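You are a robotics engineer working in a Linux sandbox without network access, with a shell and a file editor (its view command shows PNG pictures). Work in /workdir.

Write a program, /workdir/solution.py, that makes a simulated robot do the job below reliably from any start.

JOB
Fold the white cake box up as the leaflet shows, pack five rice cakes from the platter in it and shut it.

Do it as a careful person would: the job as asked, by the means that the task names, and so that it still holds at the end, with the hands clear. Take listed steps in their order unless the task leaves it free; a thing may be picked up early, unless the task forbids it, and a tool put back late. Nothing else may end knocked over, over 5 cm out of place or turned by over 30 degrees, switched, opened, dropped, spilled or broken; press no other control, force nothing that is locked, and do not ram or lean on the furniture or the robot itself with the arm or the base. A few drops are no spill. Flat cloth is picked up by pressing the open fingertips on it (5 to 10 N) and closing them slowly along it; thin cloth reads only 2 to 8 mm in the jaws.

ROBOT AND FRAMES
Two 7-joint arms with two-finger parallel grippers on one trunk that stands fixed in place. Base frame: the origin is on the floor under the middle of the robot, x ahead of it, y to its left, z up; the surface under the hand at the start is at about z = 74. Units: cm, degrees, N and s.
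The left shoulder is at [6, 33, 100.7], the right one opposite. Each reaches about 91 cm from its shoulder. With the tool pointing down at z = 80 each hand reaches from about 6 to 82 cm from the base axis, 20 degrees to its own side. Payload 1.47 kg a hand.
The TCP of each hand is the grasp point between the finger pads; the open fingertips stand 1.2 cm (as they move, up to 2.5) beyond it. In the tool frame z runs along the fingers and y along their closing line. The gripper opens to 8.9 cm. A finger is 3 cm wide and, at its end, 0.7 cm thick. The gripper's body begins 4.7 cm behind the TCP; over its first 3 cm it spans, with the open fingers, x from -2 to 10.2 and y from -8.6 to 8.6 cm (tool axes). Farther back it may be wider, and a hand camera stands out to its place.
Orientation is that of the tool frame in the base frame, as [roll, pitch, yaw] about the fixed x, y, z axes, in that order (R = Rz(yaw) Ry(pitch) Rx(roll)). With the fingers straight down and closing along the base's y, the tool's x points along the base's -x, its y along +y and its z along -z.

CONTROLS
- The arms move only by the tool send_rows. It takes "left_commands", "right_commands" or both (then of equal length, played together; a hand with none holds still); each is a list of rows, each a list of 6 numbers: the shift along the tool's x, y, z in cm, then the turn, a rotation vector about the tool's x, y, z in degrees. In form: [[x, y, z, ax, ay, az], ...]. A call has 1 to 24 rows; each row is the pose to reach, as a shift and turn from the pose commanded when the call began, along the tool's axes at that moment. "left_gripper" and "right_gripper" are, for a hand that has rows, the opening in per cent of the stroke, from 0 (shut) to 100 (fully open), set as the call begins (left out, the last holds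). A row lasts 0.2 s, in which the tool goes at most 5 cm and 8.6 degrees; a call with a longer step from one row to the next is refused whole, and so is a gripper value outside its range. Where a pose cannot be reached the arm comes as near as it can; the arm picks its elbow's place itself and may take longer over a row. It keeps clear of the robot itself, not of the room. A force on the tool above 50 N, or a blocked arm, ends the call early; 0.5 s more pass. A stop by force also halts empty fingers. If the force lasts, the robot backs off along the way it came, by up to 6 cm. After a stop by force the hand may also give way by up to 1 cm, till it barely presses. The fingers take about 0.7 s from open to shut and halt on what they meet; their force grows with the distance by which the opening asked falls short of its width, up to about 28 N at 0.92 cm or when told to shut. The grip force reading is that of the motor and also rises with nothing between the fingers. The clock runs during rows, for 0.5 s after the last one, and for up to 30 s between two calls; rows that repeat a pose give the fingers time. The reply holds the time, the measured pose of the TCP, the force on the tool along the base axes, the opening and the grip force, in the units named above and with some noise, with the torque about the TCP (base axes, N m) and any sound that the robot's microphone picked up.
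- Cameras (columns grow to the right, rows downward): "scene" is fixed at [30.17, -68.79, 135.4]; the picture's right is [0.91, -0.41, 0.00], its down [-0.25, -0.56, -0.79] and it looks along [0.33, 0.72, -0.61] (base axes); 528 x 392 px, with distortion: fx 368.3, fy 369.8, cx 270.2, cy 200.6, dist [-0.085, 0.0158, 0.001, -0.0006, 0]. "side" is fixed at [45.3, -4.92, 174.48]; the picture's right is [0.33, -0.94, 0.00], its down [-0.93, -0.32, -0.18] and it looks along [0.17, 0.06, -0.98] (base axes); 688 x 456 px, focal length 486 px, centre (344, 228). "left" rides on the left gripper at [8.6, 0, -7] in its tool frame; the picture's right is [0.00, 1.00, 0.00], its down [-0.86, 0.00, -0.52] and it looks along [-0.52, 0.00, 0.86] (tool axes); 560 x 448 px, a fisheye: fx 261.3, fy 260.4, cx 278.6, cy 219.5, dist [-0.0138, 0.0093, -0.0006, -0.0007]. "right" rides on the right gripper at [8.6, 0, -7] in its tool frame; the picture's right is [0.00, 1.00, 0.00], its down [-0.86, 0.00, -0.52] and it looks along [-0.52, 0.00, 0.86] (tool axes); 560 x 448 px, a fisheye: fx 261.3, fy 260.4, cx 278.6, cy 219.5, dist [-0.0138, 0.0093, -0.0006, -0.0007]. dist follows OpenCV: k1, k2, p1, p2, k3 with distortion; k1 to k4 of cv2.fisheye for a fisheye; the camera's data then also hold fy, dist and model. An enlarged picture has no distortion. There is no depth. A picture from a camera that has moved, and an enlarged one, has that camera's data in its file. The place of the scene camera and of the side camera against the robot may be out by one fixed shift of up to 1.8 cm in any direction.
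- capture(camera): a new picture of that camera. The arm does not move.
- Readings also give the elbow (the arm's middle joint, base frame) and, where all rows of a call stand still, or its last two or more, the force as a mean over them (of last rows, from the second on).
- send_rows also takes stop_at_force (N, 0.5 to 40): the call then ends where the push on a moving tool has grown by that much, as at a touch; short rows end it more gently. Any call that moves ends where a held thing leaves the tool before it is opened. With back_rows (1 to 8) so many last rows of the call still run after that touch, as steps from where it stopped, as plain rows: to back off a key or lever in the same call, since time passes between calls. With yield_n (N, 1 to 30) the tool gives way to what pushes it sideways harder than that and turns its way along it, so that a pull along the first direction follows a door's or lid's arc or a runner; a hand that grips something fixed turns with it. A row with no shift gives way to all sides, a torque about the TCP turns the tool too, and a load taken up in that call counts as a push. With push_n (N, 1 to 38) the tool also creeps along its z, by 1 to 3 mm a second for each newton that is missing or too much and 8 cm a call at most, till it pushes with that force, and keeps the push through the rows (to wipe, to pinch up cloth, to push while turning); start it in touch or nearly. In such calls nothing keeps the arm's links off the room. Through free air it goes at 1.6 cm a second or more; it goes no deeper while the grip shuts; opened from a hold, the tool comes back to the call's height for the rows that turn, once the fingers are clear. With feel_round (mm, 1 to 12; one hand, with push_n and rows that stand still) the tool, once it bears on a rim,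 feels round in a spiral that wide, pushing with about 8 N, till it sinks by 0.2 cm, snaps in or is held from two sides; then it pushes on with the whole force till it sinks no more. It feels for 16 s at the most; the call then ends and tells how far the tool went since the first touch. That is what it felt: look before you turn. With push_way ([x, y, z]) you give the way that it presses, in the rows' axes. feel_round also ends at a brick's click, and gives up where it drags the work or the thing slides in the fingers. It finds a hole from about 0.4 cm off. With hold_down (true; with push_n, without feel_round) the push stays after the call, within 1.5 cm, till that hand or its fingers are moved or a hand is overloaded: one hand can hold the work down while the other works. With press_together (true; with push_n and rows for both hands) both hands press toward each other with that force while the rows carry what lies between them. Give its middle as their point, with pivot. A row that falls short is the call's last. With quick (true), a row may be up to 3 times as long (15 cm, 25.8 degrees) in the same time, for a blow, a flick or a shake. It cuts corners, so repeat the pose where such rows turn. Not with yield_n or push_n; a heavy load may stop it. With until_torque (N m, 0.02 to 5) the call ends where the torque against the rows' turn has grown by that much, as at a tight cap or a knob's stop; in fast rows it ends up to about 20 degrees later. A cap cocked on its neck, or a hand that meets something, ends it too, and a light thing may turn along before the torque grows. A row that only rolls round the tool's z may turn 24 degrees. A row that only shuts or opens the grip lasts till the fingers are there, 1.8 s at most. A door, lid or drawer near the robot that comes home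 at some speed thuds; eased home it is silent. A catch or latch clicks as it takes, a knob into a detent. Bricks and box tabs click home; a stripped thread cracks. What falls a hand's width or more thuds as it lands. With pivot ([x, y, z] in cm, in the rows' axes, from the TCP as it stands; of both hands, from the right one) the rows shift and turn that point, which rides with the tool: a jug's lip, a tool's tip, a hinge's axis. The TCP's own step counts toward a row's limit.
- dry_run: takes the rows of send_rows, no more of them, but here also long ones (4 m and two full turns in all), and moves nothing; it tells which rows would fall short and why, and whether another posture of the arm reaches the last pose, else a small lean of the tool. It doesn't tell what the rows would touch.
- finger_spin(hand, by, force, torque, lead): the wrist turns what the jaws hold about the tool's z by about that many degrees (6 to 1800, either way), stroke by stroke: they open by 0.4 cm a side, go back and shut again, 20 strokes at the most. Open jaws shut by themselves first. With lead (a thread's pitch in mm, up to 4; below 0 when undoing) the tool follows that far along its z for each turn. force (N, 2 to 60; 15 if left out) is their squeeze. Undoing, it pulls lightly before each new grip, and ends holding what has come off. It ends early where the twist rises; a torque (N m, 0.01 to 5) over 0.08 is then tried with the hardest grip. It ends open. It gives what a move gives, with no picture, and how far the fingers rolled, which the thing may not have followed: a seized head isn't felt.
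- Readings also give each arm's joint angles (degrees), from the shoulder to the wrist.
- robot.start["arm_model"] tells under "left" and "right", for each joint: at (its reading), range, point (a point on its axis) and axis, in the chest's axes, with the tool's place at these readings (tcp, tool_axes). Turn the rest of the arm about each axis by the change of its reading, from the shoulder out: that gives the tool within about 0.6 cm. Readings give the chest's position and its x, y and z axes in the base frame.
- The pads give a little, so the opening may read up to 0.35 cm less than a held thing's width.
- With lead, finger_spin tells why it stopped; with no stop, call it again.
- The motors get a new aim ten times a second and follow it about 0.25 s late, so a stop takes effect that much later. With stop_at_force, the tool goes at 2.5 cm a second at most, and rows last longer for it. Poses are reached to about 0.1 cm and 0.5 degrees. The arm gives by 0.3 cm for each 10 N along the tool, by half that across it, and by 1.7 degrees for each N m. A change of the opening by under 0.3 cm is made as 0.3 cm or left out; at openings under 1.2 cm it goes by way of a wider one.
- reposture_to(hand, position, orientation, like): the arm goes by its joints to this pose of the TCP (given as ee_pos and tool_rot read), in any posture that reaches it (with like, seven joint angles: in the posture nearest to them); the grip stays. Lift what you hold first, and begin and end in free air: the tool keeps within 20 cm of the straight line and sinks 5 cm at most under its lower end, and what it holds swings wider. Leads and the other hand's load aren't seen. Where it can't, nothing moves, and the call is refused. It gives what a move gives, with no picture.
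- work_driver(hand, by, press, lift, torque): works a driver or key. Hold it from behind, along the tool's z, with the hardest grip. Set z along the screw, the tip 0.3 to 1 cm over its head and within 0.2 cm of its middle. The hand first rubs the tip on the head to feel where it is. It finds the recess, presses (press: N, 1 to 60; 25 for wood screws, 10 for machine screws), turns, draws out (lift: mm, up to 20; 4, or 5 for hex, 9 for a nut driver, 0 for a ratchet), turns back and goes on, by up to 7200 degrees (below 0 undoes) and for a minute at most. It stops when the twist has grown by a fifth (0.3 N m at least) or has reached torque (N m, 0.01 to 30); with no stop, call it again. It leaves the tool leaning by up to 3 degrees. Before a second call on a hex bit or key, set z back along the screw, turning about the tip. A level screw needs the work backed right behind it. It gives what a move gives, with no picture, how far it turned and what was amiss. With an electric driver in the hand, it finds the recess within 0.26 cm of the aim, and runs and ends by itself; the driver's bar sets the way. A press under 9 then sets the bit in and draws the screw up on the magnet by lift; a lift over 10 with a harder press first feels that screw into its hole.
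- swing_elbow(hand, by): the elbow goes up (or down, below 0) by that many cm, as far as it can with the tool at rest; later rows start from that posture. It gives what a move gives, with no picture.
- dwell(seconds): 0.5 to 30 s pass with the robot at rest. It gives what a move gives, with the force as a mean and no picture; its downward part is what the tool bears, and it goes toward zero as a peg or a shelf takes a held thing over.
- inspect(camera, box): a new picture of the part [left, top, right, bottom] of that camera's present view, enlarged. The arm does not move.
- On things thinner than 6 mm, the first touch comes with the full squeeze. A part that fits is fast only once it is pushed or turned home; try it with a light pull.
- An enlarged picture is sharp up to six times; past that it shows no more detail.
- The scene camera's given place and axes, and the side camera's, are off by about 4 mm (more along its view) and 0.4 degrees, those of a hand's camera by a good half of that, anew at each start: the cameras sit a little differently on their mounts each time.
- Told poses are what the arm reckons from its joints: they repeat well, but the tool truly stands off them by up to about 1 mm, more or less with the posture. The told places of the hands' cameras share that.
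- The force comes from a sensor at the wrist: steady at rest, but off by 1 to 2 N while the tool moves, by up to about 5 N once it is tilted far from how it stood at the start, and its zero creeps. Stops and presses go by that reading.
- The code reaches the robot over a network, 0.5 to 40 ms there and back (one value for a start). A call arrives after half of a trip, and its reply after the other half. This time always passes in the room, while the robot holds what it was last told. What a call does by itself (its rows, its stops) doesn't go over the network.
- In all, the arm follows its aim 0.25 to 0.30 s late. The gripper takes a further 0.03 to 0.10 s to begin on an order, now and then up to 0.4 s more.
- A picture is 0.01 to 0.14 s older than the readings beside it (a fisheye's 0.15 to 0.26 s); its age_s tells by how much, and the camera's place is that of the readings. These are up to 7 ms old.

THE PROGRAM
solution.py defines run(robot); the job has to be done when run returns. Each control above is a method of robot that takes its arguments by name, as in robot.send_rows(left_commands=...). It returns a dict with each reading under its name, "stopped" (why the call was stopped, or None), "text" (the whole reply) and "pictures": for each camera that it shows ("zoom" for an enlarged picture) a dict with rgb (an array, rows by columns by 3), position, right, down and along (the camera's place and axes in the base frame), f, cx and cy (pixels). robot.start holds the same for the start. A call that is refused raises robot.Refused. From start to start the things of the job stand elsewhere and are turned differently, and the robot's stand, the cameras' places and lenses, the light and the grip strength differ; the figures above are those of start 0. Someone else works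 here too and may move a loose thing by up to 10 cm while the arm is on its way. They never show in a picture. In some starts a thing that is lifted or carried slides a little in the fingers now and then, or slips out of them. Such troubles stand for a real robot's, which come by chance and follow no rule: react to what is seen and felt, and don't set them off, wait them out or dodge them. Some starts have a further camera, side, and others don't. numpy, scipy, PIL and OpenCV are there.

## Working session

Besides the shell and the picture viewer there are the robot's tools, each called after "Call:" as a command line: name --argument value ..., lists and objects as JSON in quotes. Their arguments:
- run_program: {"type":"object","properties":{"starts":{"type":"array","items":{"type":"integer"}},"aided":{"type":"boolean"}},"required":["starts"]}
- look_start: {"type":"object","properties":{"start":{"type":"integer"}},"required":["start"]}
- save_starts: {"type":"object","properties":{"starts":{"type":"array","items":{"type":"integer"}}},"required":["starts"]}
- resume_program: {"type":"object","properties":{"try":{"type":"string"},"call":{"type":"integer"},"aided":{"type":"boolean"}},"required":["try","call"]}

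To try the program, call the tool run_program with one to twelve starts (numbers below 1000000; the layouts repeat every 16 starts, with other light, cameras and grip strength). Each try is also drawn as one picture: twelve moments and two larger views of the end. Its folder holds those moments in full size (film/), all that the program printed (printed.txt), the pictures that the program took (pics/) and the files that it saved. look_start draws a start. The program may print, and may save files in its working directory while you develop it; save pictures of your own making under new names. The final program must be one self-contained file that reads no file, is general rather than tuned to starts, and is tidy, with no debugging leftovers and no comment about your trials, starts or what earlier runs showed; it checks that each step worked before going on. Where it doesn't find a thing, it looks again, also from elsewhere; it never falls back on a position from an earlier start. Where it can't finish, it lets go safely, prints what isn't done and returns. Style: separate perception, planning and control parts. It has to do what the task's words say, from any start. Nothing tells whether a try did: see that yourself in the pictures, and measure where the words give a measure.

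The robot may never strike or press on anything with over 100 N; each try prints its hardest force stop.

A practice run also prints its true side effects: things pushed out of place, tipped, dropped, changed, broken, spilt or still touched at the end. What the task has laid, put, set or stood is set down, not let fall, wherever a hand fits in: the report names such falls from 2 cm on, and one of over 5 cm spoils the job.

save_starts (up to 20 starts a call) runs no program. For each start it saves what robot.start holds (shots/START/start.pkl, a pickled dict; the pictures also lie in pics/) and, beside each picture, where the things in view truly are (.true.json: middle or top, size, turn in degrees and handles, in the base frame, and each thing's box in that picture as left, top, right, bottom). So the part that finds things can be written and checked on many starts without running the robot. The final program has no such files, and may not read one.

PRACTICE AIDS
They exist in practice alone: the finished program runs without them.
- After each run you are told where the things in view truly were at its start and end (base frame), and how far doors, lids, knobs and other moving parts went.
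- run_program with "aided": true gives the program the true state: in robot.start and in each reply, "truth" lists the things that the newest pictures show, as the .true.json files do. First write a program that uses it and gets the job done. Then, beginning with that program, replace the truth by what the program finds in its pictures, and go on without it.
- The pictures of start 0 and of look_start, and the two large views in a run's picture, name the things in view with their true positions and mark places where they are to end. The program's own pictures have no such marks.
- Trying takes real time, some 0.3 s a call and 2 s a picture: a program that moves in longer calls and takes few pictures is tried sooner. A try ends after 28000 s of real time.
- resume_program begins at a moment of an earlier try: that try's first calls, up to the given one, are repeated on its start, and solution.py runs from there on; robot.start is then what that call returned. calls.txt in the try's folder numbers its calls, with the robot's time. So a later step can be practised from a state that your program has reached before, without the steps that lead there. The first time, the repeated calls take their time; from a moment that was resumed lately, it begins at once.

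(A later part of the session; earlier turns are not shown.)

Call:
run_program --starts '[257,258,259,260,261,262,263,264,266,282]'

```text
start 257: the program ran to its end; ended at 952 s after 521 calls; force stops 0; side effects: none; picture: runs/081_start257/film.png
truly, at the start (base frame, cm): white cake box middle [42.2, -11.7, 74.1], turned -101.0 degrees; rice cake middle [38.6, 17.5, 76.1], turned -151.0 degrees; white cake box inside top [42.3, -11.7, 74.3], turned -101.0 degrees; rice cake middle [35.2, 24.8, 76.1], turned 142.0 degrees; rice cake middle [48.2, 26.5, 76.1], turned 8.0 degrees; rice cake middle [46.7, 18.5, 76.1], turned -84.0 degrees; rice cake middle [41.1, 30.4, 76.1], turned 75.0 degrees; white cake box left side middle [44.3, -0.8, 74.1], turned to -0.0 degrees (shut 90.0, open 0.0); white cake box left back ear middle [54.6, -2.9, 74.1], turned to 0.0 degrees (shut 90.0, open 0.0); white cake box left front ear middle [33.7, 1.2, 74.1], turned to -0.0 degrees (shut 90.0, open 0.0); white cake box back wall middle [52.5, -13.7, 74.1], turned to -0.0 degrees (shut 90.0, open 0.0); platter middle [41.9, 23.5, 74.5], turned -172.0 degrees; white cake box front wall middle [31.8, -9.7, 74.1], turned to -0.0 degrees (shut 90.0, open 0.0); white cake box left lid wing middle [64.6, -5.9, 74.1], turned to 0.0 degrees (shut 90.0, open 0.0); white cake box wall top middle [29.1, -9.1, 74.1], turned to -0.0 degrees (shut 90.0, open 0.0); white cake box inner wall middle [26.4, -8.6, 74.1], turned to -0.0 degrees (shut 90.0, open 0.0)
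truly, at the end (base frame, cm): white cake box middle [47.5, -3.1, 74.1], turned 165.0 degrees; rice cake middle [50.7, -8.0, 75.4], turned 142.0 degrees; white cake box inside top [47.5, -3.3, 74.3], turned 165.0 degrees; rice cake middle [42.7, -5.8, 75.4], turned -135.0 degrees; rice cake middle [52.3, -1.8, 75.4], turned 60.0 degrees; rice cake middle [44.2, 0.5, 75.4], turned -83.0 degrees; rice cake middle [47.5, -3.8, 75.4], turned 8.0 degrees; white cake box left back ear middle [51.3, -12.2, 76.6], turned to 89.5 degrees (shut 90.0, open 0.0); white cake box back wall middle [45.5, -11.1, 76.6], turned to 88.4 degrees (shut 90.0, open 0.0); white cake box lid middle [47.4, -3.7, 78.7], turned to 93.5 degrees (shut 90.0, open 0.0); white cake box wall top middle [49.5, 4.5, 79.0], turned to 81.3 degrees (shut 90.0, open 0.0); white cake box left lid wing middle [55.2, -5.5, 76.8], turned to 95.1 degrees (shut 90.0, open 0.0); platter middle [41.9, 23.5, 74.5], turned -172.0 degrees; white cake box left side middle [55.9, -5.3, 76.6], turned to 89.5 degrees (shut 90.0, open 0.0); white cake box right back ear middle [39.8, -9.2, 76.5], turned to 89.5 degrees (shut 90.0, open 0.0); white cake box front wall middle [49.6, 4.8, 76.6], turned to 89.5 degrees (shut 90.0, open 0.0)
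truly, parts that move: white cake box left side turns from 90 (shut) to 0 (open) degrees: -0 at the start, -0 to 144.7 on the way, 89.5 at the end; white cake box left back ear turns from 90 (shut) to 0 (open) degrees: 0 at the start, -24 to 147.5 on the way, 89.5 at the end; white cake box left front ear turns from 90 (shut) to 0 (open) degrees: -0 at the start, -24 to 148.5 on the way, 89.6 at the end; white cake box back wall turns from 90 (shut) to 0 (open) degrees: -0 at the start, -0.1 to 90.5 on the way, 88.4 at the end; white cake box front wall turns from 90 (shut) to 0 (open) degrees: -0 at the start, -0 to 90.7 on the way, 89.5 at the end; white cake box left lid wing turns from 90 (shut) to 0 (open) degrees: 0 at the start, 0 to 160.8 on the way, 95.1 at the end; white cake box wall top turns from 90 (shut) to 0 (open) degrees: -0 at the start, -0 to 98.4 on the way, 81.3 at the end; white cake box inner wall turns from 90 (shut) to 0 (open) degrees: -0 at the start, -0 to 107.8 on the way, 97.8 at the end
The box is folded, packed and shut.

start 258: the program ran to its end; ended at 948 s after 526 calls; force stops 0; side effects: none; picture: runs/081_start258/film.png
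truly, at the start (base frame, cm): white cake box middle [42.6, 0.2, 74.1], turned -85.0 degrees; rice cake middle [50.0, 35.7, 76.1], turned 47.0 degrees; white cake box inside top [42.7, 0.2, 74.3], turned -85.0 degrees; rice cake middle [42.2, 33.6, 76.1], turned 114.0 degrees; rice cake middle [54.5, 29.0, 76.1], turned -20.0 degrees; rice cake middle [41.8, 25.5, 76.1], turned -179.0 degrees; rice cake middle [49.4, 22.6, 76.1], turned -112.0 degrees; white cake box left side middle [41.6, 11.2, 74.1], turned to -0.0 degrees (shut 90.0, open 0.0); platter middle [47.6, 29.3, 74.5], turned 160.0 degrees; white cake box front wall middle [32.0, -0.8, 74.1], turned to -0.0 degrees (shut 90.0, open 0.0); white cake box left front ear middle [30.9, 10.2, 74.1], turned to -0.0 degrees (shut 90.0, open 0.0); white cake box wall top middle [29.3, -1.0, 74.1], turned to -0.0 degrees (shut 90.0, open 0.0); white cake box inner wall middle [26.6, -1.2, 74.1], turned to -0.0 degrees (shut 90.0, open 0.0); white cake box back wall middle [53.1, 1.1, 74.1], turned to 0.0 degrees (shut 90.0, open 0.0); white cake box left back ear middle [52.1, 12.1, 74.1], turned to 0.0 degrees (shut 90.0, open 0.0); white cake box right side middle [43.5, -10.9, 74.1], turned to -0.0 degrees (shut 90.0, open 0.0)
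truly, at the end (base frame, cm): white cake box middle [47.9, -2.6, 74.1], turned 165.0 degrees; rice cake middle [51.1, -7.5, 75.4], turned -178.0 degrees; white cake box inside top [47.9, -2.7, 74.3], turned 165.0 degrees; rice cake middle [42.8, -5.2, 75.4], turned 99.0 degrees; rice cake middle [52.7, -1.2, 75.4], turned -112.0 degrees; rice cake middle [44.6, 1.1, 75.4], turned 31.0 degrees; rice cake middle [47.7, -3.1, 75.4], turned -35.0 degrees; white cake box left back ear middle [51.7, -11.7, 76.6], turned to 89.5 degrees (shut 90.0, open 0.0); white cake box back wall middle [45.8, -10.5, 76.6], turned to 89.4 degrees (shut 90.0, open 0.0); white cake box wall top middle [50.0, 5.0, 79.0], turned to 83.1 degrees (shut 90.0, open 0.0); white cake box lid middle [47.8, -3.1, 79.0], turned to 90.5 degrees (shut 90.0, open 0.0); platter middle [47.6, 29.3, 74.5], turned 160.0 degrees; white cake box left lid wing middle [55.7, -4.9, 77.1], turned to 94.1 degrees (shut 90.0, open 0.0); white cake box left side middle [56.3, -4.8, 76.6], turned to 89.1 degrees (shut 90.0, open 0.0); white cake box front wall middle [50.0, 5.3, 76.6], turned to 89.4 degrees (shut 90.0, open 0.0); white cake box lid flap middle [49.8, 4.3, 77.0], turned to 89.5 degrees (shut 90.0, open 0.0)
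truly, parts that move: white cake box left side turns from 90 (shut) to 0 (open) degrees: -0 at the start, -0 to 144.3 on the way, 89.1 at the end; white cake box front wall turns from 90 (shut) to 0 (open) degrees: -0 at the start, -0 to 90.7 on the way, 89.4 at the end; white cake box left front ear turns from 90 (shut) to 0 (open) degrees: -0 at the start, -22.8 to 150 on the way, 89.6 at the end; white cake box wall top turns from 90 (shut) to 0 (open) degrees: -0 at the start, -0 to 98.6 on the way, 83.1 at the end; white cake box inner wall turns from 90 (shut) to 0 (open) degrees: -0 at the start, -0 to 108.9 on the way, 96 at the end; white cake box back wall turns from 90 (shut) to 0 (open) degrees: 0 at the start, -0.3 to 90.5 on the way, 89.4 at the end; white cake box left back ear turns from 90 (shut) to 0 (open) degrees: 0 at the start, -22.8 to 146.2 on the way, 89.5 at the end; white cake box right side turns from 90 (shut) to 0 (open) degrees: -0 at the start, -0 to 142.4 on the way, 90 at the end
The box is folded, packed and shut.

start 259: the program ran to its end; ended at 974 s after 536 calls; force stops 0; side effects: none; picture: runs/081_start259/film.png
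truly, at the start (base frame, cm): white cake box middle [60.0, -8.1, 74.1], turned 156.0 degrees; rice cake middle [48.6, 30.2, 76.1], turned 53.0 degrees; white cake box inside top [59.9, -8.2, 74.3], turned 156.0 degrees; rice cake middle [53.7, 23.9, 76.1], turned -14.0 degrees; rice cake middle [41.4, 19.2, 76.1], turned -173.0 degrees; rice cake middle [49.2, 17.1, 76.1], turned -106.0 degrees; rice cake middle [41.0, 27.3, 76.1], turned 120.0 degrees; platter middle [46.8, 23.5, 74.5], turned 166.0 degrees; white cake box right back ear middle [45.6, -13.1, 74.1], turned to 0.0 degrees (shut 90.0, open 0.0); white cake box right side middle [49.9, -3.5, 74.1], turned to -0.0 degrees (shut 90.0, open 0.0); white cake box right lid wing middle [42.2, -23.0, 74.1], turned to 0.0 degrees (shut 90.0, open 0.0); white cake box right front ear middle [54.3, 6.3, 74.1], turned to -0.0 degrees (shut 90.0, open 0.0); white cake box back wall middle [55.6, -17.7, 74.1], turned to -0.0 degrees (shut 90.0, open 0.0); white cake box lid middle [51.5, -26.9, 74.1], turned to 0.0 degrees (shut 90.0, open 0.0); white cake box inner wall middle [66.5, 6.6, 74.1], turned to -0.0 degrees (shut 90.0, open 0.0); white cake box front wall middle [64.3, 1.6, 74.1], turned to -0.0 degrees (shut 90.0, open 0.0)
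truly, at the end (base frame, cm): white cake box middle [48.0, -3.4, 74.1], turned 165.0 degrees; rice cake middle [51.3, -8.0, 75.4], turned -129.0 degrees; white cake box inside top [47.9, -3.5, 74.3], turned 165.0 degrees; rice cake middle [43.1, -6.0, 75.4], turned 118.0 degrees; rice cake middle [52.9, -1.8, 75.4], turned 38.0 degrees; rice cake middle [44.6, 0.4, 75.4], turned -107.0 degrees; rice cake middle [48.1, -3.9, 75.4], turned -14.0 degrees; white cake box left back ear middle [51.7, -12.5, 76.6], turned to 89.4 degrees (shut 90.0, open 0.0); white cake box back wall middle [45.8, -11.3, 76.6], turned to 87.8 degrees (shut 90.0, open 0.0); platter middle [46.8, 23.5, 74.5], turned 166.0 degrees; white cake box lid middle [47.8, -4.0, 78.7], turned to 94.1 degrees (shut 90.0, open 0.0); white cake box wall top middle [50.0, 4.2, 79.0], turned to 83.2 degrees (shut 90.0, open 0.0); white cake box left lid wing middle [55.6, -5.9, 76.8], turned to 95.2 degrees (shut 90.0, open 0.0); white cake box left side middle [56.3, -5.6, 76.6], turned to 89.5 degrees (shut 90.0, open 0.0); white cake box front wall middle [50.1, 4.5, 76.6], turned to 89.4 degrees (shut 90.0, open 0.0); white cake box right front ear middle [44.5, 5.7, 76.6], turned to 89.6 degrees (shut 90.0, open 0.0)
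truly, parts that move: white cake box right back ear turns from 90 (shut) to 0 (open) degrees: 0 at the start, -16.6 to 148.2 on the way, 89.4 at the end; white cake box right side turns from 90 (shut) to 0 (open) degrees: -0 at the start, -0 to 142 on the way, 89.9 at the end; white cake box right lid wing turns from 90 (shut) to 0 (open) degrees: 0 at the start, 0 to 156.1 on the way, 92.8 at the end; white cake box right front ear turns from 90 (shut) to 0 (open) degrees: -0 at the start, -16.7 to 147.5 on the way, 89.6 at the end; white cake box back wall turns from 90 (shut) to 0 (open) degrees: -0 at the start, -0.1 to 90.5 on the way, 87.8 at the end; white cake box lid turns from 90 (shut) to 0 (open) degrees: 0 at the start, -0.5 to 94.1 on the way, 94.1 at the end; white cake box inner wall turns from 90 (shut) to 0 (open) degrees: -0 at the start, -0 to 109.9 on the way, 95.8 at the end; white cake box front wall turns from 90 (shut) to 0 (open) degrees: -0 at the start, -0 to 90.9 on the way, 89.4 at the end
pack cake 1: the cake has moved
The box is folded, packed and shut.

start 260: the program ran to its end; ended at 949 s after 519 calls; force stops 0; side effects: none; picture: runs/081_start260/film.png
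truly, at the start (base frame, cm): white cake box middle [49.0, -1.0, 74.1], turned -125.0 degrees; rice cake middle [42.7, 34.8, 76.1], turned 136.0 degrees; white cake box inside top [49.1, -1.1, 74.3], turned -125.0 degrees; rice cake middle [49.6, 39.0, 76.1], turned 69.0 degrees; rice cake middle [55.8, 33.8, 76.1], turned -23.0 degrees; rice cake middle [44.6, 26.9, 76.1], turned -157.0 degrees; rice cake middle [52.7, 26.3, 76.1], turned -90.0 degrees; white cake box right side middle [42.6, -10.1, 74.1], turned to -0.0 degrees (shut 90.0, open 0.0); white cake box back wall middle [57.6, -7.1, 74.1], turned to -0.0 degrees (shut 90.0, open 0.0); white cake box front wall middle [40.3, 5.1, 74.1], turned to -0.0 degrees (shut 90.0, open 0.0); white cake box right back ear middle [51.2, -16.1, 74.1], turned to 0.0 degrees (shut 90.0, open 0.0); white cake box right front ear middle [33.8, -3.9, 74.1], turned to -0.0 degrees (shut 90.0, open 0.0); white cake box wall top middle [38.1, 6.6, 74.1], turned to -0.0 degrees (shut 90.0, open 0.0); platter middle [49.1, 32.2, 74.5], turned -111.0 degrees; white cake box left side middle [55.3, 8.0, 74.1], turned to -0.0 degrees (shut 90.0, open 0.0); white cake box inner wall middle [35.9, 8.2, 74.1], turned to -0.0 degrees (shut 90.0, open 0.0)
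truly, at the end (base frame, cm): white cake box middle [49.7, -2.8, 74.1], turned 166.0 degrees; rice cake middle [53.1, -7.5, 75.4], turned 121.0 degrees; white cake box inside top [49.6, -3.0, 74.3], turned 166.0 degrees; rice cake middle [44.9, -5.6, 75.4], turned -156.0 degrees; rice cake middle [54.5, -1.2, 75.4], turned 40.0 degrees; rice cake middle [46.2, 0.9, 75.4], turned -89.0 degrees; rice cake middle [49.7, -3.3, 75.4], turned -37.0 degrees; white cake box left back ear middle [53.6, -11.9, 76.6], turned to 89.4 degrees (shut 90.0, open 0.0); white cake box back wall middle [47.7, -10.9, 76.6], turned to 87.5 degrees (shut 90.0, open 0.0); white cake box lid middle [49.5, -3.5, 78.8], turned to 93.8 degrees (shut 90.0, open 0.0); white cake box wall top middle [51.6, 4.8, 79.0], turned to 84.1 degrees (shut 90.0, open 0.0); white cake box right back ear middle [42.0, -9.0, 76.5], turned to 89.4 degrees (shut 90.0, open 0.0); platter middle [49.1, 32.2, 74.5], turned -111.0 degrees; white cake box left lid wing middle [57.4, -5.2, 76.9], turned to 95.0 degrees (shut 90.0, open 0.0); white cake box left side middle [58.1, -4.9, 76.6], turned to 89.5 degrees (shut 90.0, open 0.0); white cake box front wall middle [51.6, 5.1, 76.6], turned to 89.4 degrees (shut 90.0, open 0.0)
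truly, parts that move: white cake box right side turns from 90 (shut) to 0 (open) degrees: -0 at the start, -0 to 142.5 on the way, 90.1 at the end; white cake box back wall turns from 90 (shut) to 0 (open) degrees: -0 at the start, -0.1 to 90.5 on the way, 87.5 at the end; white cake box front wall turns from 90 (shut) to 0 (open) degrees: -0 at the start, -0 to 90.9 on the way, 89.4 at the end; white cake box right back ear turns from 90 (shut) to 0 (open) degrees: 0 at the start, -17.8 to 148.2 on the way, 89.4 at the end; white cake box right front ear turns from 90 (shut) to 0 (open) degrees: -0 at the start, -17.9 to 147.4 on the way, 89.6 at the end; white cake box wall top turns from 90 (shut) to 0 (open) degrees: -0 at the start, -0 to 98 on the way, 84.1 at the end; white cake box left side turns from 90 (shut) to 0 (open) degrees: -0 at the start, -0 to 142.9 on the way, 89.5 at the end; white cake box inner wall turns from 90 (shut) to 0 (open) degrees: -0 at the start, -0 to 108.9 on the way, 95 at the end
The box is folded, packed and shut.

start 261: the program ran to its end; ended at 1089 s after 616 calls; force stops 0; side effects: none; picture: runs/081_start261/film.png
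truly, at the start (base frame, cm): white cake box middle [46.6, -9.8, 74.1], turned -116.0 degrees; rice cake middle [39.7, 32.2, 76.1], turned 102.0 degrees; white cake box inside top [46.8, -9.8, 74.3], turned -116.0 degrees; rice cake middle [46.4, 20.9, 76.1], turned -99.0 degrees; rice cake middle [39.0, 24.1, 76.1], turned -166.0 degrees; rice cake middle [51.8, 27.0, 76.1], turned -32.0 degrees; rice cake middle [47.6, 33.9, 76.1], turned 35.0 degrees; platter middle [44.9, 27.6, 74.5], turned 14.0 degrees; white cake box front wall middle [37.1, -5.1, 74.1], turned to -0.0 degrees (shut 90.0, open 0.0); white cake box wall top middle [34.7, -3.8, 74.1], turned to -0.0 degrees (shut 90.0, open 0.0); white cake box inner wall middle [32.3, -2.6, 74.1], turned to -0.0 degrees (shut 90.0, open 0.0); white cake box right front ear middle [32.1, -14.9, 74.1], turned to -0.0 degrees (shut 90.0, open 0.0); white cake box right side middle [41.7, -19.7, 74.1], turned to -0.0 degrees (shut 90.0, open 0.0); white cake box left front ear middle [41.9, 4.9, 74.1], turned to -0.0 degrees (shut 90.0, open 0.0); white cake box left side middle [51.5, 0.1, 74.1], turned to -0.0 degrees (shut 90.0, open 0.0); white cake box back wall middle [56.1, -14.5, 74.1], turned to -0.0 degrees (shut 90.0, open 0.0)
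truly, at the end (base frame, cm): white cake box middle [47.5, -2.9, 74.1], turned 166.0 degrees; rice cake middle [50.8, -7.8, 75.4], turned -167.0 degrees; white cake box inside top [47.5, -3.1, 74.3], turned 166.0 degrees; rice cake middle [42.6, -5.7, 75.4], turned 68.0 degrees; rice cake middle [52.5, -1.4, 75.4], turned -98.0 degrees; rice cake middle [44.0, 0.6, 75.4], turned 20.0 degrees; rice cake middle [47.5, -3.5, 75.4], turned -32.0 degrees; white cake box left back ear middle [51.5, -12.0, 76.6], turned to 89.5 degrees (shut 90.0, open 0.0); white cake box back wall middle [45.6, -10.9, 76.6], turned to 88.8 degrees (shut 90.0, open 0.0); white cake box lid middle [47.4, -3.5, 78.7], turned to 93.4 degrees (shut 90.0, open 0.0); white cake box wall top middle [49.4, 4.7, 79.0], turned to 81.2 degrees (shut 90.0, open 0.0); platter middle [44.9, 27.6, 74.5], turned 14.0 degrees; white cake box left lid wing middle [55.3, -5.2, 76.8], turned to 94.4 degrees (shut 90.0, open 0.0); white cake box left side middle [55.9, -5.0, 76.6], turned to 89.5 degrees (shut 90.0, open 0.0); white cake box right back ear middle [39.9, -9.1, 76.5], turned to 89.5 degrees (shut 90.0, open 0.0); white cake box front wall middle [49.5, 5.0, 76.6], turned to 89.5 degrees (shut 90.0, open 0.0)
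truly, parts that move: white cake box front wall turns from 90 (shut) to 0 (open) degrees: -0 at the start, -0 to 90.8 on the way, 89.5 at the end; white cake box wall top turns from 90 (shut) to 0 (open) degrees: -0 at the start, -0 to 98.4 on the way, 81.2 at the end; white cake box inner wall turns from 90 (shut) to 0 (open) degrees: -0 at the start, -0 to 108.8 on the way, 97.8 at the end; white cake box right front ear turns from 90 (shut) to 0 (open) degrees: -0 at the start, -16.9 to 146.3 on the way, 89.6 at the end; white cake box right side turns from 90 (shut) to 0 (open) degrees: -0 at the start, -0 to 142.1 on the way, 90 at the end; white cake box left front ear turns from 90 (shut) to 0 (open) degrees: -0 at the start, -22 to 146.8 on the way, 89.6 at the end; white cake box left side turns from 90 (shut) to 0 (open) degrees: -0 at the start, -0 to 144 on the way, 89.5 at the end; white cake box back wall turns from 90 (shut) to 0 (open) degrees: -0 at the start, -0.3 to 90.5 on the way, 88.8 at the end
fold up side wall 2: a pose is out of reach
pack cake 2: the cake has moved
The box is folded, packed and shut.

start 262: the program ran to its end; ended at 1031 s after 556 calls; force stops 0; side effects: none; picture: runs/081_start262/film.png
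truly, at the start (base frame, cm): white cake box middle [53.5, -12.7, 74.1], turned 116.0 degrees; rice cake middle [67.3, 17.3, 76.1], turned -135.0 degrees; white cake box inside top [53.4, -12.8, 74.3], turned 116.0 degrees; rice cake middle [63.1, 24.2, 76.1], turned 158.0 degrees; rice cake middle [68.4, 30.4, 76.1], turned 66.0 degrees; rice cake middle [75.2, 19.1, 76.1], turned -68.0 degrees; rice cake middle [75.9, 27.2, 76.1], turned -1.0 degrees; white cake box right side middle [48.6, -2.8, 74.1], turned to -0.0 degrees (shut 90.0, open 0.0); white cake box right back ear middle [39.2, -7.5, 74.1], turned to 0.0 degrees (shut 90.0, open 0.0); white cake box back wall middle [44.0, -17.4, 74.1], turned to -0.0 degrees (shut 90.0, open 0.0); white cake box right front ear middle [58.2, 2.0, 74.1], turned to -0.0 degrees (shut 90.0, open 0.0); white cake box right lid wing middle [30.3, -13.0, 74.1], turned to 0.0 degrees (shut 90.0, open 0.0); white cake box front wall middle [63.0, -8.0, 74.1], turned to -0.0 degrees (shut 90.0, open 0.0); white cake box lid middle [35.1, -21.9, 74.1], turned to -0.0 degrees (shut 90.0, open 0.0); white cake box wall top middle [65.4, -6.8, 74.1], turned to -0.0 degrees (shut 90.0, open 0.0); white cake box left side middle [58.4, -22.6, 74.1], turned to -0.0 degrees (shut 90.0, open 0.0)
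truly, at the end (base frame, cm): white cake box middle [47.1, -3.1, 74.1], turned 165.0 degrees; rice cake middle [50.1, -7.9, 75.4], turned 156.0 degrees; white cake box inside top [47.0, -3.3, 74.3], turned 165.0 degrees; rice cake middle [42.1, -5.8, 75.4], turned -134.0 degrees; rice cake middle [51.9, -1.8, 75.4], turned 51.0 degrees; rice cake middle [43.9, 0.4, 75.4], turned -68.0 degrees; rice cake middle [47.1, -3.8, 75.4], turned -20.0 degrees; white cake box left back ear middle [50.8, -12.2, 76.6], turned to 89.4 degrees (shut 90.0, open 0.0); white cake box back wall middle [44.9, -11.1, 76.6], turned to 88.1 degrees (shut 90.0, open 0.0); white cake box lid middle [46.9, -3.7, 78.7], turned to 93.6 degrees (shut 90.0, open 0.0); white cake box wall top middle [49.1, 4.5, 79.0], turned to 81.5 degrees (shut 90.0, open 0.0); white cake box left lid wing middle [54.7, -5.6, 76.9], turned to 93.9 degrees (shut 90.0, open 0.0); white cake box left side middle [55.4, -5.3, 76.6], turned to 89.5 degrees (shut 90.0, open 0.0); white cake box front wall middle [49.2, 4.8, 76.6], turned to 89.5 degrees (shut 90.0, open 0.0); white cake box inner wall middle [49.0, 4.1, 76.7], turned to 97.6 degrees (shut 90.0, open 0.0); white cake box right front ear middle [43.5, 5.9, 76.6], turned to 89.6 degrees (shut 90.0, open 0.0)
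truly, parts that move: white cake box right side turns from 90 (shut) to 0 (open) degrees: -0 at the start, -0.1 to 142.1 on the way, 89.8 at the end; white cake box right back ear turns from 90 (shut) to 0 (open) degrees: 0 at the start, -16.8 to 148.7 on the way, 89.5 at the end; white cake box back wall turns from 90 (shut) to 0 (open) degrees: -0 at the start, -0 to 90.5 on the way, 88.1 at the end; white cake box right front ear turns from 90 (shut) to 0 (open) degrees: -0 at the start, -16.8 to 145.9 on the way, 89.6 at the end; white cake box right lid wing turns from 90 (shut) to 0 (open) degrees: 0 at the start, 0 to 153.5 on the way, 91.1 at the end; white cake box front wall turns from 90 (shut) to 0 (open) degrees: -0 at the start, -0 to 91.1 on the way, 89.5 at the end; white cake box lid turns from 90 (shut) to 0 (open) degrees: -0 at the start, -0.6 to 93.6 on the way, 93.6 at the end; white cake box wall top turns from 90 (shut) to 0 (open) degrees: -0 at the start, -0 to 98.6 on the way, 81.5 at the end
The box is folded, packed and shut.

start 263: the program ran to its end; ended at 999 s after 533 calls; force stops 0; side effects: none; picture: runs/081_start263/film.png
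truly, at the start (base frame, cm): white cake box middle [56.7, -8.0, 74.1], turned -169.0 degrees; rice cake middle [51.6, 15.8, 76.1], turned -143.0 degrees; white cake box inside top [56.7, -8.1, 74.3], turned -169.0 degrees; rice cake middle [47.1, 22.6, 76.1], turned 150.0 degrees; rice cake middle [52.2, 28.9, 76.1], turned 83.0 degrees; rice cake middle [59.8, 26.1, 76.1], turned 16.0 degrees; rice cake middle [59.4, 18.0, 76.1], turned -76.0 degrees; platter middle [54.0, 22.3, 74.5], turned -164.0 degrees; white cake box right side middle [45.8, -10.0, 74.1], turned to -0.0 degrees (shut 90.0, open 0.0); white cake box right front ear middle [43.8, 0.6, 74.1], turned to -0.0 degrees (shut 90.0, open 0.0); white cake box right back ear middle [47.8, -20.3, 74.1], turned to 0.0 degrees (shut 90.0, open 0.0); white cake box inner wall middle [53.7, 7.8, 74.1], turned to -0.0 degrees (shut 90.0, open 0.0); white cake box front wall middle [54.7, 2.4, 74.1], turned to -0.0 degrees (shut 90.0, open 0.0); white cake box wall top middle [54.2, 5.1, 74.1], turned to -0.0 degrees (shut 90.0, open 0.0); white cake box back wall middle [58.6, -18.4, 74.1], turned to -0.0 degrees (shut 90.0, open 0.0); white cake box right lid wing middle [50.7, -30.4, 74.1], turned to 0.0 degrees (shut 90.0, open 0.0)
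truly, at the end (base frame, cm): white cake box middle [47.9, -3.0, 74.1], turned 165.0 degrees; rice cake middle [51.0, -7.7, 75.4], turned 150.0 degrees; white cake box inside top [47.8, -3.1, 74.3], turned 165.0 degrees; rice cake middle [43.3, -5.4, 75.4], turned -142.0 degrees; rice cake middle [53.0, -1.5, 75.4], turned 68.0 degrees; rice cake middle [44.6, 0.7, 75.4], turned -76.0 degrees; rice cake middle [48.0, -3.5, 75.4], turned 1.0 degrees; white cake box left back ear middle [51.6, -12.1, 76.6], turned to 89.5 degrees (shut 90.0, open 0.0); platter middle [54.0, 22.3, 74.5], turned -164.0 degrees; white cake box back wall middle [45.8, -10.9, 76.6], turned to 89.1 degrees (shut 90.0, open 0.0); white cake box lid middle [47.7, -3.5, 78.7], turned to 92.9 degrees (shut 90.0, open 0.0); white cake box wall top middle [49.9, 4.6, 79.0], turned to 84.0 degrees (shut 90.0, open 0.0); white cake box left lid wing middle [55.5, -5.4, 76.8], turned to 95.5 degrees (shut 90.0, open 0.0); white cake box left side middle [56.3, -5.2, 76.6], turned to 89.4 degrees (shut 90.0, open 0.0); white cake box right back ear middle [40.1, -9.0, 76.6], turned to 89.5 degrees (shut 90.0, open 0.0); white cake box front wall middle [50.0, 4.9, 76.6], turned to 89.4 degrees (shut 90.0, open 0.0)
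truly, parts that move: white cake box right side turns from 90 (shut) to 0 (open) degrees: -0 at the start, -0 to 142 on the way, 89.8 at the end; white cake box right front ear turns from 90 (shut) to 0 (open) degrees: -0 at the start, -16.8 to 146.3 on the way, 89.6 at the end; white cake box right back ear turns from 90 (shut) to 0 (open) degrees: 0 at the start, -16.8 to 148.6 on the way, 89.5 at the end; white cake box inner wall turns from 90 (shut) to 0 (open) degrees: -0 at the start, -0 to 109.4 on the way, 95.1 at the end; white cake box front wall turns from 90 (shut) to 0 (open) degrees: -0 at the start, -0 to 91.1 on the way, 89.4 at the end; white cake box wall top turns from 90 (shut) to 0 (open) degrees: -0 at the start, -0 to 98.6 on the way, 84 at the end; white cake box back wall turns from 90 (shut) to 0 (open) degrees: -0 at the start, -0.2 to 90.5 on the way, 89.1 at the end; white cake box right lid wing turns from 90 (shut) to 0 (open) degrees: 0 at the start, 0 to 153.8 on the way, 91.4 at the end
The box is folded, packed and shut.

start 264: the program ran to its end; ended at 993 s after 533 calls; force stops 0; side effects: none; picture: runs/081_start264/film.png
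truly, at the start (base frame, cm): white cake box middle [60.7, -8.7, 74.1], turned -156.0 degrees; rice cake middle [55.1, 42.2, 76.1], turned 93.0 degrees; white cake box inside top [60.8, -8.8, 74.3], turned -156.0 degrees; rice cake middle [51.8, 34.8, 76.1], turned 160.0 degrees; rice cake middle [57.8, 29.4, 76.1], turned -133.0 degrees; rice cake middle [63.1, 41.4, 76.1], turned 26.0 degrees; rice cake middle [64.8, 33.4, 76.1], turned -41.0 degrees; white cake box right front ear middle [46.2, -3.5, 74.1], turned to -0.0 degrees (shut 90.0, open 0.0); white cake box right side middle [50.6, -13.3, 74.1], turned to -0.0 degrees (shut 90.0, open 0.0); white cake box front wall middle [56.3, 0.9, 74.1], turned to -0.0 degrees (shut 90.0, open 0.0); white cake box wall top middle [55.2, 3.4, 74.1], turned to -0.0 degrees (shut 90.0, open 0.0); white cake box inner wall middle [54.1, 5.9, 74.1], turned to -0.0 degrees (shut 90.0, open 0.0); white cake box right back ear middle [55.0, -22.8, 74.1], turned to 0.0 degrees (shut 90.0, open 0.0); white cake box back wall middle [65.1, -18.3, 74.1], turned to -0.0 degrees (shut 90.0, open 0.0); white cake box left front ear middle [66.3, 5.7, 74.1], turned to -0.0 degrees (shut 90.0, open 0.0); platter middle [58.5, 36.2, 74.5], turned 139.0 degrees
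truly, at the end (base frame, cm): white cake box middle [49.6, -2.6, 74.1], turned 165.0 degrees; rice cake middle [52.6, -7.5, 75.4], turned 144.0 degrees; white cake box inside top [49.5, -2.8, 74.3], turned 165.0 degrees; rice cake middle [44.8, -5.2, 75.4], turned 66.0 degrees; rice cake middle [54.5, -1.2, 75.4], turned -148.0 degrees; rice cake middle [46.1, 0.8, 75.4], turned -4.0 degrees; rice cake middle [49.7, -3.3, 75.4], turned -56.0 degrees; white cake box left back ear middle [53.4, -11.8, 76.6], turned to 89.5 degrees (shut 90.0, open 0.0); white cake box back wall middle [47.5, -10.6, 76.6], turned to 88.7 degrees (shut 90.0, open 0.0); white cake box wall top middle [51.6, 5.0, 79.0], turned to 83.1 degrees (shut 90.0, open 0.0); white cake box lid middle [49.4, -3.2, 78.7], turned to 93.0 degrees (shut 90.0, open 0.0); white cake box left lid wing middle [57.3, -5.0, 76.9], turned to 93.4 degrees (shut 90.0, open 0.0); white cake box left side middle [58.0, -4.9, 76.6], turned to 89.4 degrees (shut 90.0, open 0.0); white cake box front wall middle [51.7, 5.3, 76.6], turned to 89.4 degrees (shut 90.0, open 0.0); white cake box right front ear middle [46.0, 6.4, 76.6], turned to 89.6 degrees (shut 90.0, open 0.0); white cake box inner wall middle [51.5, 4.6, 76.7], turned to 96.0 degrees (shut 90.0, open 0.0)
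truly, parts that move: white cake box right front ear turns from 90 (shut) to 0 (open) degrees: -0 at the start, -18.1 to 146.9 on the way, 89.6 at the end; white cake box right side turns from 90 (shut) to 0 (open) degrees: -0 at the start, -0 to 142.6 on the way, 89.9 at the end; white cake box front wall turns from 90 (shut) to 0 (open) degrees: -0 at the start, -0 to 90.9 on the way, 89.4 at the end; white cake box wall top turns from 90 (shut) to 0 (open) degrees: -0 at the start, -0 to 98.7 on the way, 83.1 at the end; white cake box inner wall turns from 90 (shut) to 0 (open) degrees: -0 at the start, -0 to 108.8 on the way, 96 at the end; white cake box right back ear turns from 90 (shut) to 0 (open) degrees: 0 at the start, -18 to 148.3 on the way, 89.5 at the end; white cake box back wall turns from 90 (shut) to 0 (open) degrees: -0 at the start, -0 to 90.5 on the way, 88.7 at the end; white cake box left front ear turns from 90 (shut) to 0 (open) degrees: -0 at the start, -12.8 to 146.9 on the way, 89.6 at the end
The box is folded, packed and shut.

start 266: the program ran to its end; ended at 997 s after 537 calls; force stops 0; side effects: none; picture: runs/081_start266/film.png
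truly, at the start (base frame, cm): white cake box middle [53.0, 7.4, 74.1], turned 122.0 degrees; rice cake middle [55.4, 42.6, 76.1], turned 16.0 degrees; white cake box inside top [52.9, 7.4, 74.3], turned 122.0 degrees; rice cake middle [44.7, 35.1, 76.1], turned 175.0 degrees; rice cake middle [57.8, 34.9, 76.1], turned -51.0 degrees; rice cake middle [47.3, 42.8, 76.1], turned 108.0 degrees; rice cake middle [51.2, 30.2, 76.1], turned -118.0 degrees; white cake box back wall middle [44.1, 1.8, 74.1], turned to -0.0 degrees (shut 90.0, open 0.0); white cake box right side middle [47.1, 16.8, 74.1], turned to -0.0 degrees (shut 90.0, open 0.0); white cake box right back ear middle [38.2, 11.1, 74.1], turned to 0.0 degrees (shut 90.0, open 0.0); white cake box front wall middle [62.0, 13.1, 74.1], turned to -0.0 degrees (shut 90.0, open 0.0); white cake box left side middle [59.0, -1.9, 74.1], turned to -0.0 degrees (shut 90.0, open 0.0); white cake box left back ear middle [50.1, -7.5, 74.1], turned to 0.0 degrees (shut 90.0, open 0.0); white cake box right front ear middle [56.2, 22.5, 74.1], turned to -0.0 degrees (shut 90.0, open 0.0); white cake box wall top middle [64.3, 14.6, 74.1], turned to -0.0 degrees (shut 90.0, open 0.0); white cake box lid middle [35.6, -3.6, 74.1], turned to 0.0 degrees (shut 90.0, open 0.0)
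truly, at the end (base frame, cm): white cake box middle [47.8, -2.8, 74.1], turned 164.0 degrees; rice cake middle [51.0, -7.6, 75.4], turned 160.0 degrees; white cake box inside top [47.7, -3.0, 74.3], turned 164.0 degrees; rice cake middle [42.6, -5.4, 75.4], turned 78.0 degrees; rice cake middle [52.6, -1.3, 75.4], turned -133.0 degrees; rice cake middle [44.4, 0.8, 75.4], turned -14.0 degrees; rice cake middle [47.7, -3.5, 75.4], turned -66.0 degrees; white cake box left back ear middle [51.4, -12.0, 76.6], turned to 89.5 degrees (shut 90.0, open 0.0); white cake box back wall middle [45.6, -10.7, 76.6], turned to 89.4 degrees (shut 90.0, open 0.0); white cake box lid middle [47.6, -3.4, 78.9], turned to 91.3 degrees (shut 90.0, open 0.0); white cake box wall top middle [49.9, 4.7, 79.0], turned to 83.1 degrees (shut 90.0, open 0.0); white cake box left lid wing middle [55.5, -5.3, 77.0], turned to 95.2 degrees (shut 90.0, open 0.0); white cake box left side middle [56.2, -5.2, 76.6], turned to 89.2 degrees (shut 90.0, open 0.0); white cake box right back ear middle [40.0, -8.8, 76.5], turned to 89.5 degrees (shut 90.0, open 0.0); white cake box front wall middle [50.0, 5.0, 76.6], turned to 89.4 degrees (shut 90.0, open 0.0); white cake box right front ear middle [44.4, 6.2, 76.5], turned to 89.6 degrees (shut 90.0, open 0.0)
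truly, parts that move: white cake box back wall turns from 90 (shut) to 0 (open) degrees: -0 at the start, -0.1 to 90.5 on the way, 89.4 at the end; white cake box right side turns from 90 (shut) to 0 (open) degrees: -0 at the start, -0 to 142.5 on the way, 90.1 at the end; white cake box right back ear turns from 90 (shut) to 0 (open) degrees: 0 at the start, -17.9 to 146.7 on the way, 89.5 at the end; white cake box front wall turns from 90 (shut) to 0 (open) degrees: -0 at the start, -0 to 90.9 on the way, 89.4 at the end; white cake box left side turns from 90 (shut) to 0 (open) degrees: -0 at the start, -0 to 140.1 on the way, 89.2 at the end; white cake box left back ear turns from 90 (shut) to 0 (open) degrees: 0 at the start, -11.5 to 148.1 on the way, 89.5 at the end; white cake box right front ear turns from 90 (shut) to 0 (open) degrees: -0 at the start, -18 to 147.8 on the way, 89.6 at the end; white cake box wall top turns from 90 (shut) to 0 (open) degrees: -0 at the start, -0 to 98.1 on the way, 83.1 at the end
The box is folded, packed and shut.

start 282: the program ran to its end; ended at 1002 s after 530 calls; force stops 0; side effects: none; picture: runs/081_start282/film.png
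truly, at the start (base frame, cm): white cake box middle [53.0, 7.4, 74.1], turned 122.0 degrees; rice cake middle [55.4, 42.6, 76.1], turned 16.0 degrees; white cake box inside top [52.9, 7.4, 74.3], turned 122.0 degrees; rice cake middle [44.7, 35.1, 76.1], turned 175.0 degrees; rice cake middle [57.8, 34.9, 76.1], turned -51.0 degrees; rice cake middle [47.3, 42.8, 76.1], turned 108.0 degrees; rice cake middle [51.2, 30.2, 76.1], turned -118.0 degrees; white cake box right back ear middle [38.2, 11.1, 74.1], turned to 0.0 degrees (shut 90.0, open 0.0); white cake box back wall middle [44.1, 1.8, 74.1], turned to -0.0 degrees (shut 90.0, open 0.0); white cake box right lid wing middle [30.0, 4.7, 74.1], turned to 0.0 degrees (shut 90.0, open 0.0); white cake box lid middle [35.6, -3.6, 74.1], turned to 0.0 degrees (shut 90.0, open 0.0); white cake box right side middle [47.1, 16.8, 74.1], turned to -0.0 degrees (shut 90.0, open 0.0); platter middle [51.3, 37.1, 74.5], turned -72.0 degrees; white cake box left back ear middle [50.1, -7.5, 74.1], turned to 0.0 degrees (shut 90.0, open 0.0); white cake box lid flap middle [27.5, -8.7, 74.1], turned to 0.0 degrees (shut 90.0, open 0.0); white cake box left lid wing middle [40.7, -12.3, 74.1], turned to 0.0 degrees (shut 90.0, open 0.0)
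truly, at the end (base frame, cm): white cake box middle [47.6, -3.0, 74.1], turned 165.0 degrees; rice cake middle [50.9, -7.6, 75.4], turned 160.0 degrees; white cake box inside top [47.5, -3.1, 74.3], turned 165.0 degrees; rice cake middle [42.7, -5.5, 75.4], turned 78.0 degrees; rice cake middle [52.6, -1.4, 75.4], turned -132.0 degrees; rice cake middle [44.0, 0.8, 75.4], turned -14.0 degrees; rice cake middle [47.5, -3.6, 75.4], turned -65.0 degrees; white cake box left back ear middle [51.3, -12.1, 76.6], turned to 89.5 degrees (shut 90.0, open 0.0); white cake box back wall middle [45.5, -10.9, 76.6], turned to 88.3 degrees (shut 90.0, open 0.0); white cake box lid middle [47.4, -3.6, 78.8], turned to 92.9 degrees (shut 90.0, open 0.0); white cake box wall top middle [49.6, 4.6, 79.0], turned to 83.1 degrees (shut 90.0, open 0.0); white cake box left lid wing middle [55.2, -5.4, 76.9], turned to 94.8 degrees (shut 90.0, open 0.0); white cake box left side middle [55.9, -5.2, 76.6], turned to 89.4 degrees (shut 90.0, open 0.0); white cake box right back ear middle [39.8, -9.0, 76.5], turned to 89.5 degrees (shut 90.0, open 0.0); white cake box front wall middle [49.6, 4.9, 76.6], turned to 89.4 degrees (shut 90.0, open 0.0); white cake box inner wall middle [49.5, 4.3, 76.7], turned to 96.0 degrees (shut 90.0, open 0.0)
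truly, parts that move: white cake box right back ear turns from 90 (shut) to 0 (open) degrees: 0 at the start, -17.1 to 148.2 on the way, 89.5 at the end; white cake box back wall turns from 90 (shut) to 0 (open) degrees: -0 at the start, -0 to 90.5 on the way, 88.3 at the end; white cake box right lid wing turns from 90 (shut) to 0 (open) degrees: 0 at the start, 0 to 154.7 on the way, 91.9 at the end; white cake box lid turns from 90 (shut) to 0 (open) degrees: 0 at the start, -0.6 to 92.9 on the way, 92.9 at the end; white cake box right side turns from 90 (shut) to 0 (open) degrees: -0 at the start, -0 to 142.2 on the way, 90 at the end; white cake box left back ear turns from 90 (shut) to 0 (open) degrees: 0 at the start, -13.9 to 146.9 on the way, 89.5 at the end; white cake box lid flap turns from 90 (shut) to 0 (open) degrees: 0 at the start, 0 to 110.1 on the way, 87 at the end; white cake box left lid wing turns from 90 (shut) to 0 (open) degrees: 0 at the start, 0 to 159.4 on the way, 94.8 at the end
The box is folded, packed and shut.
```

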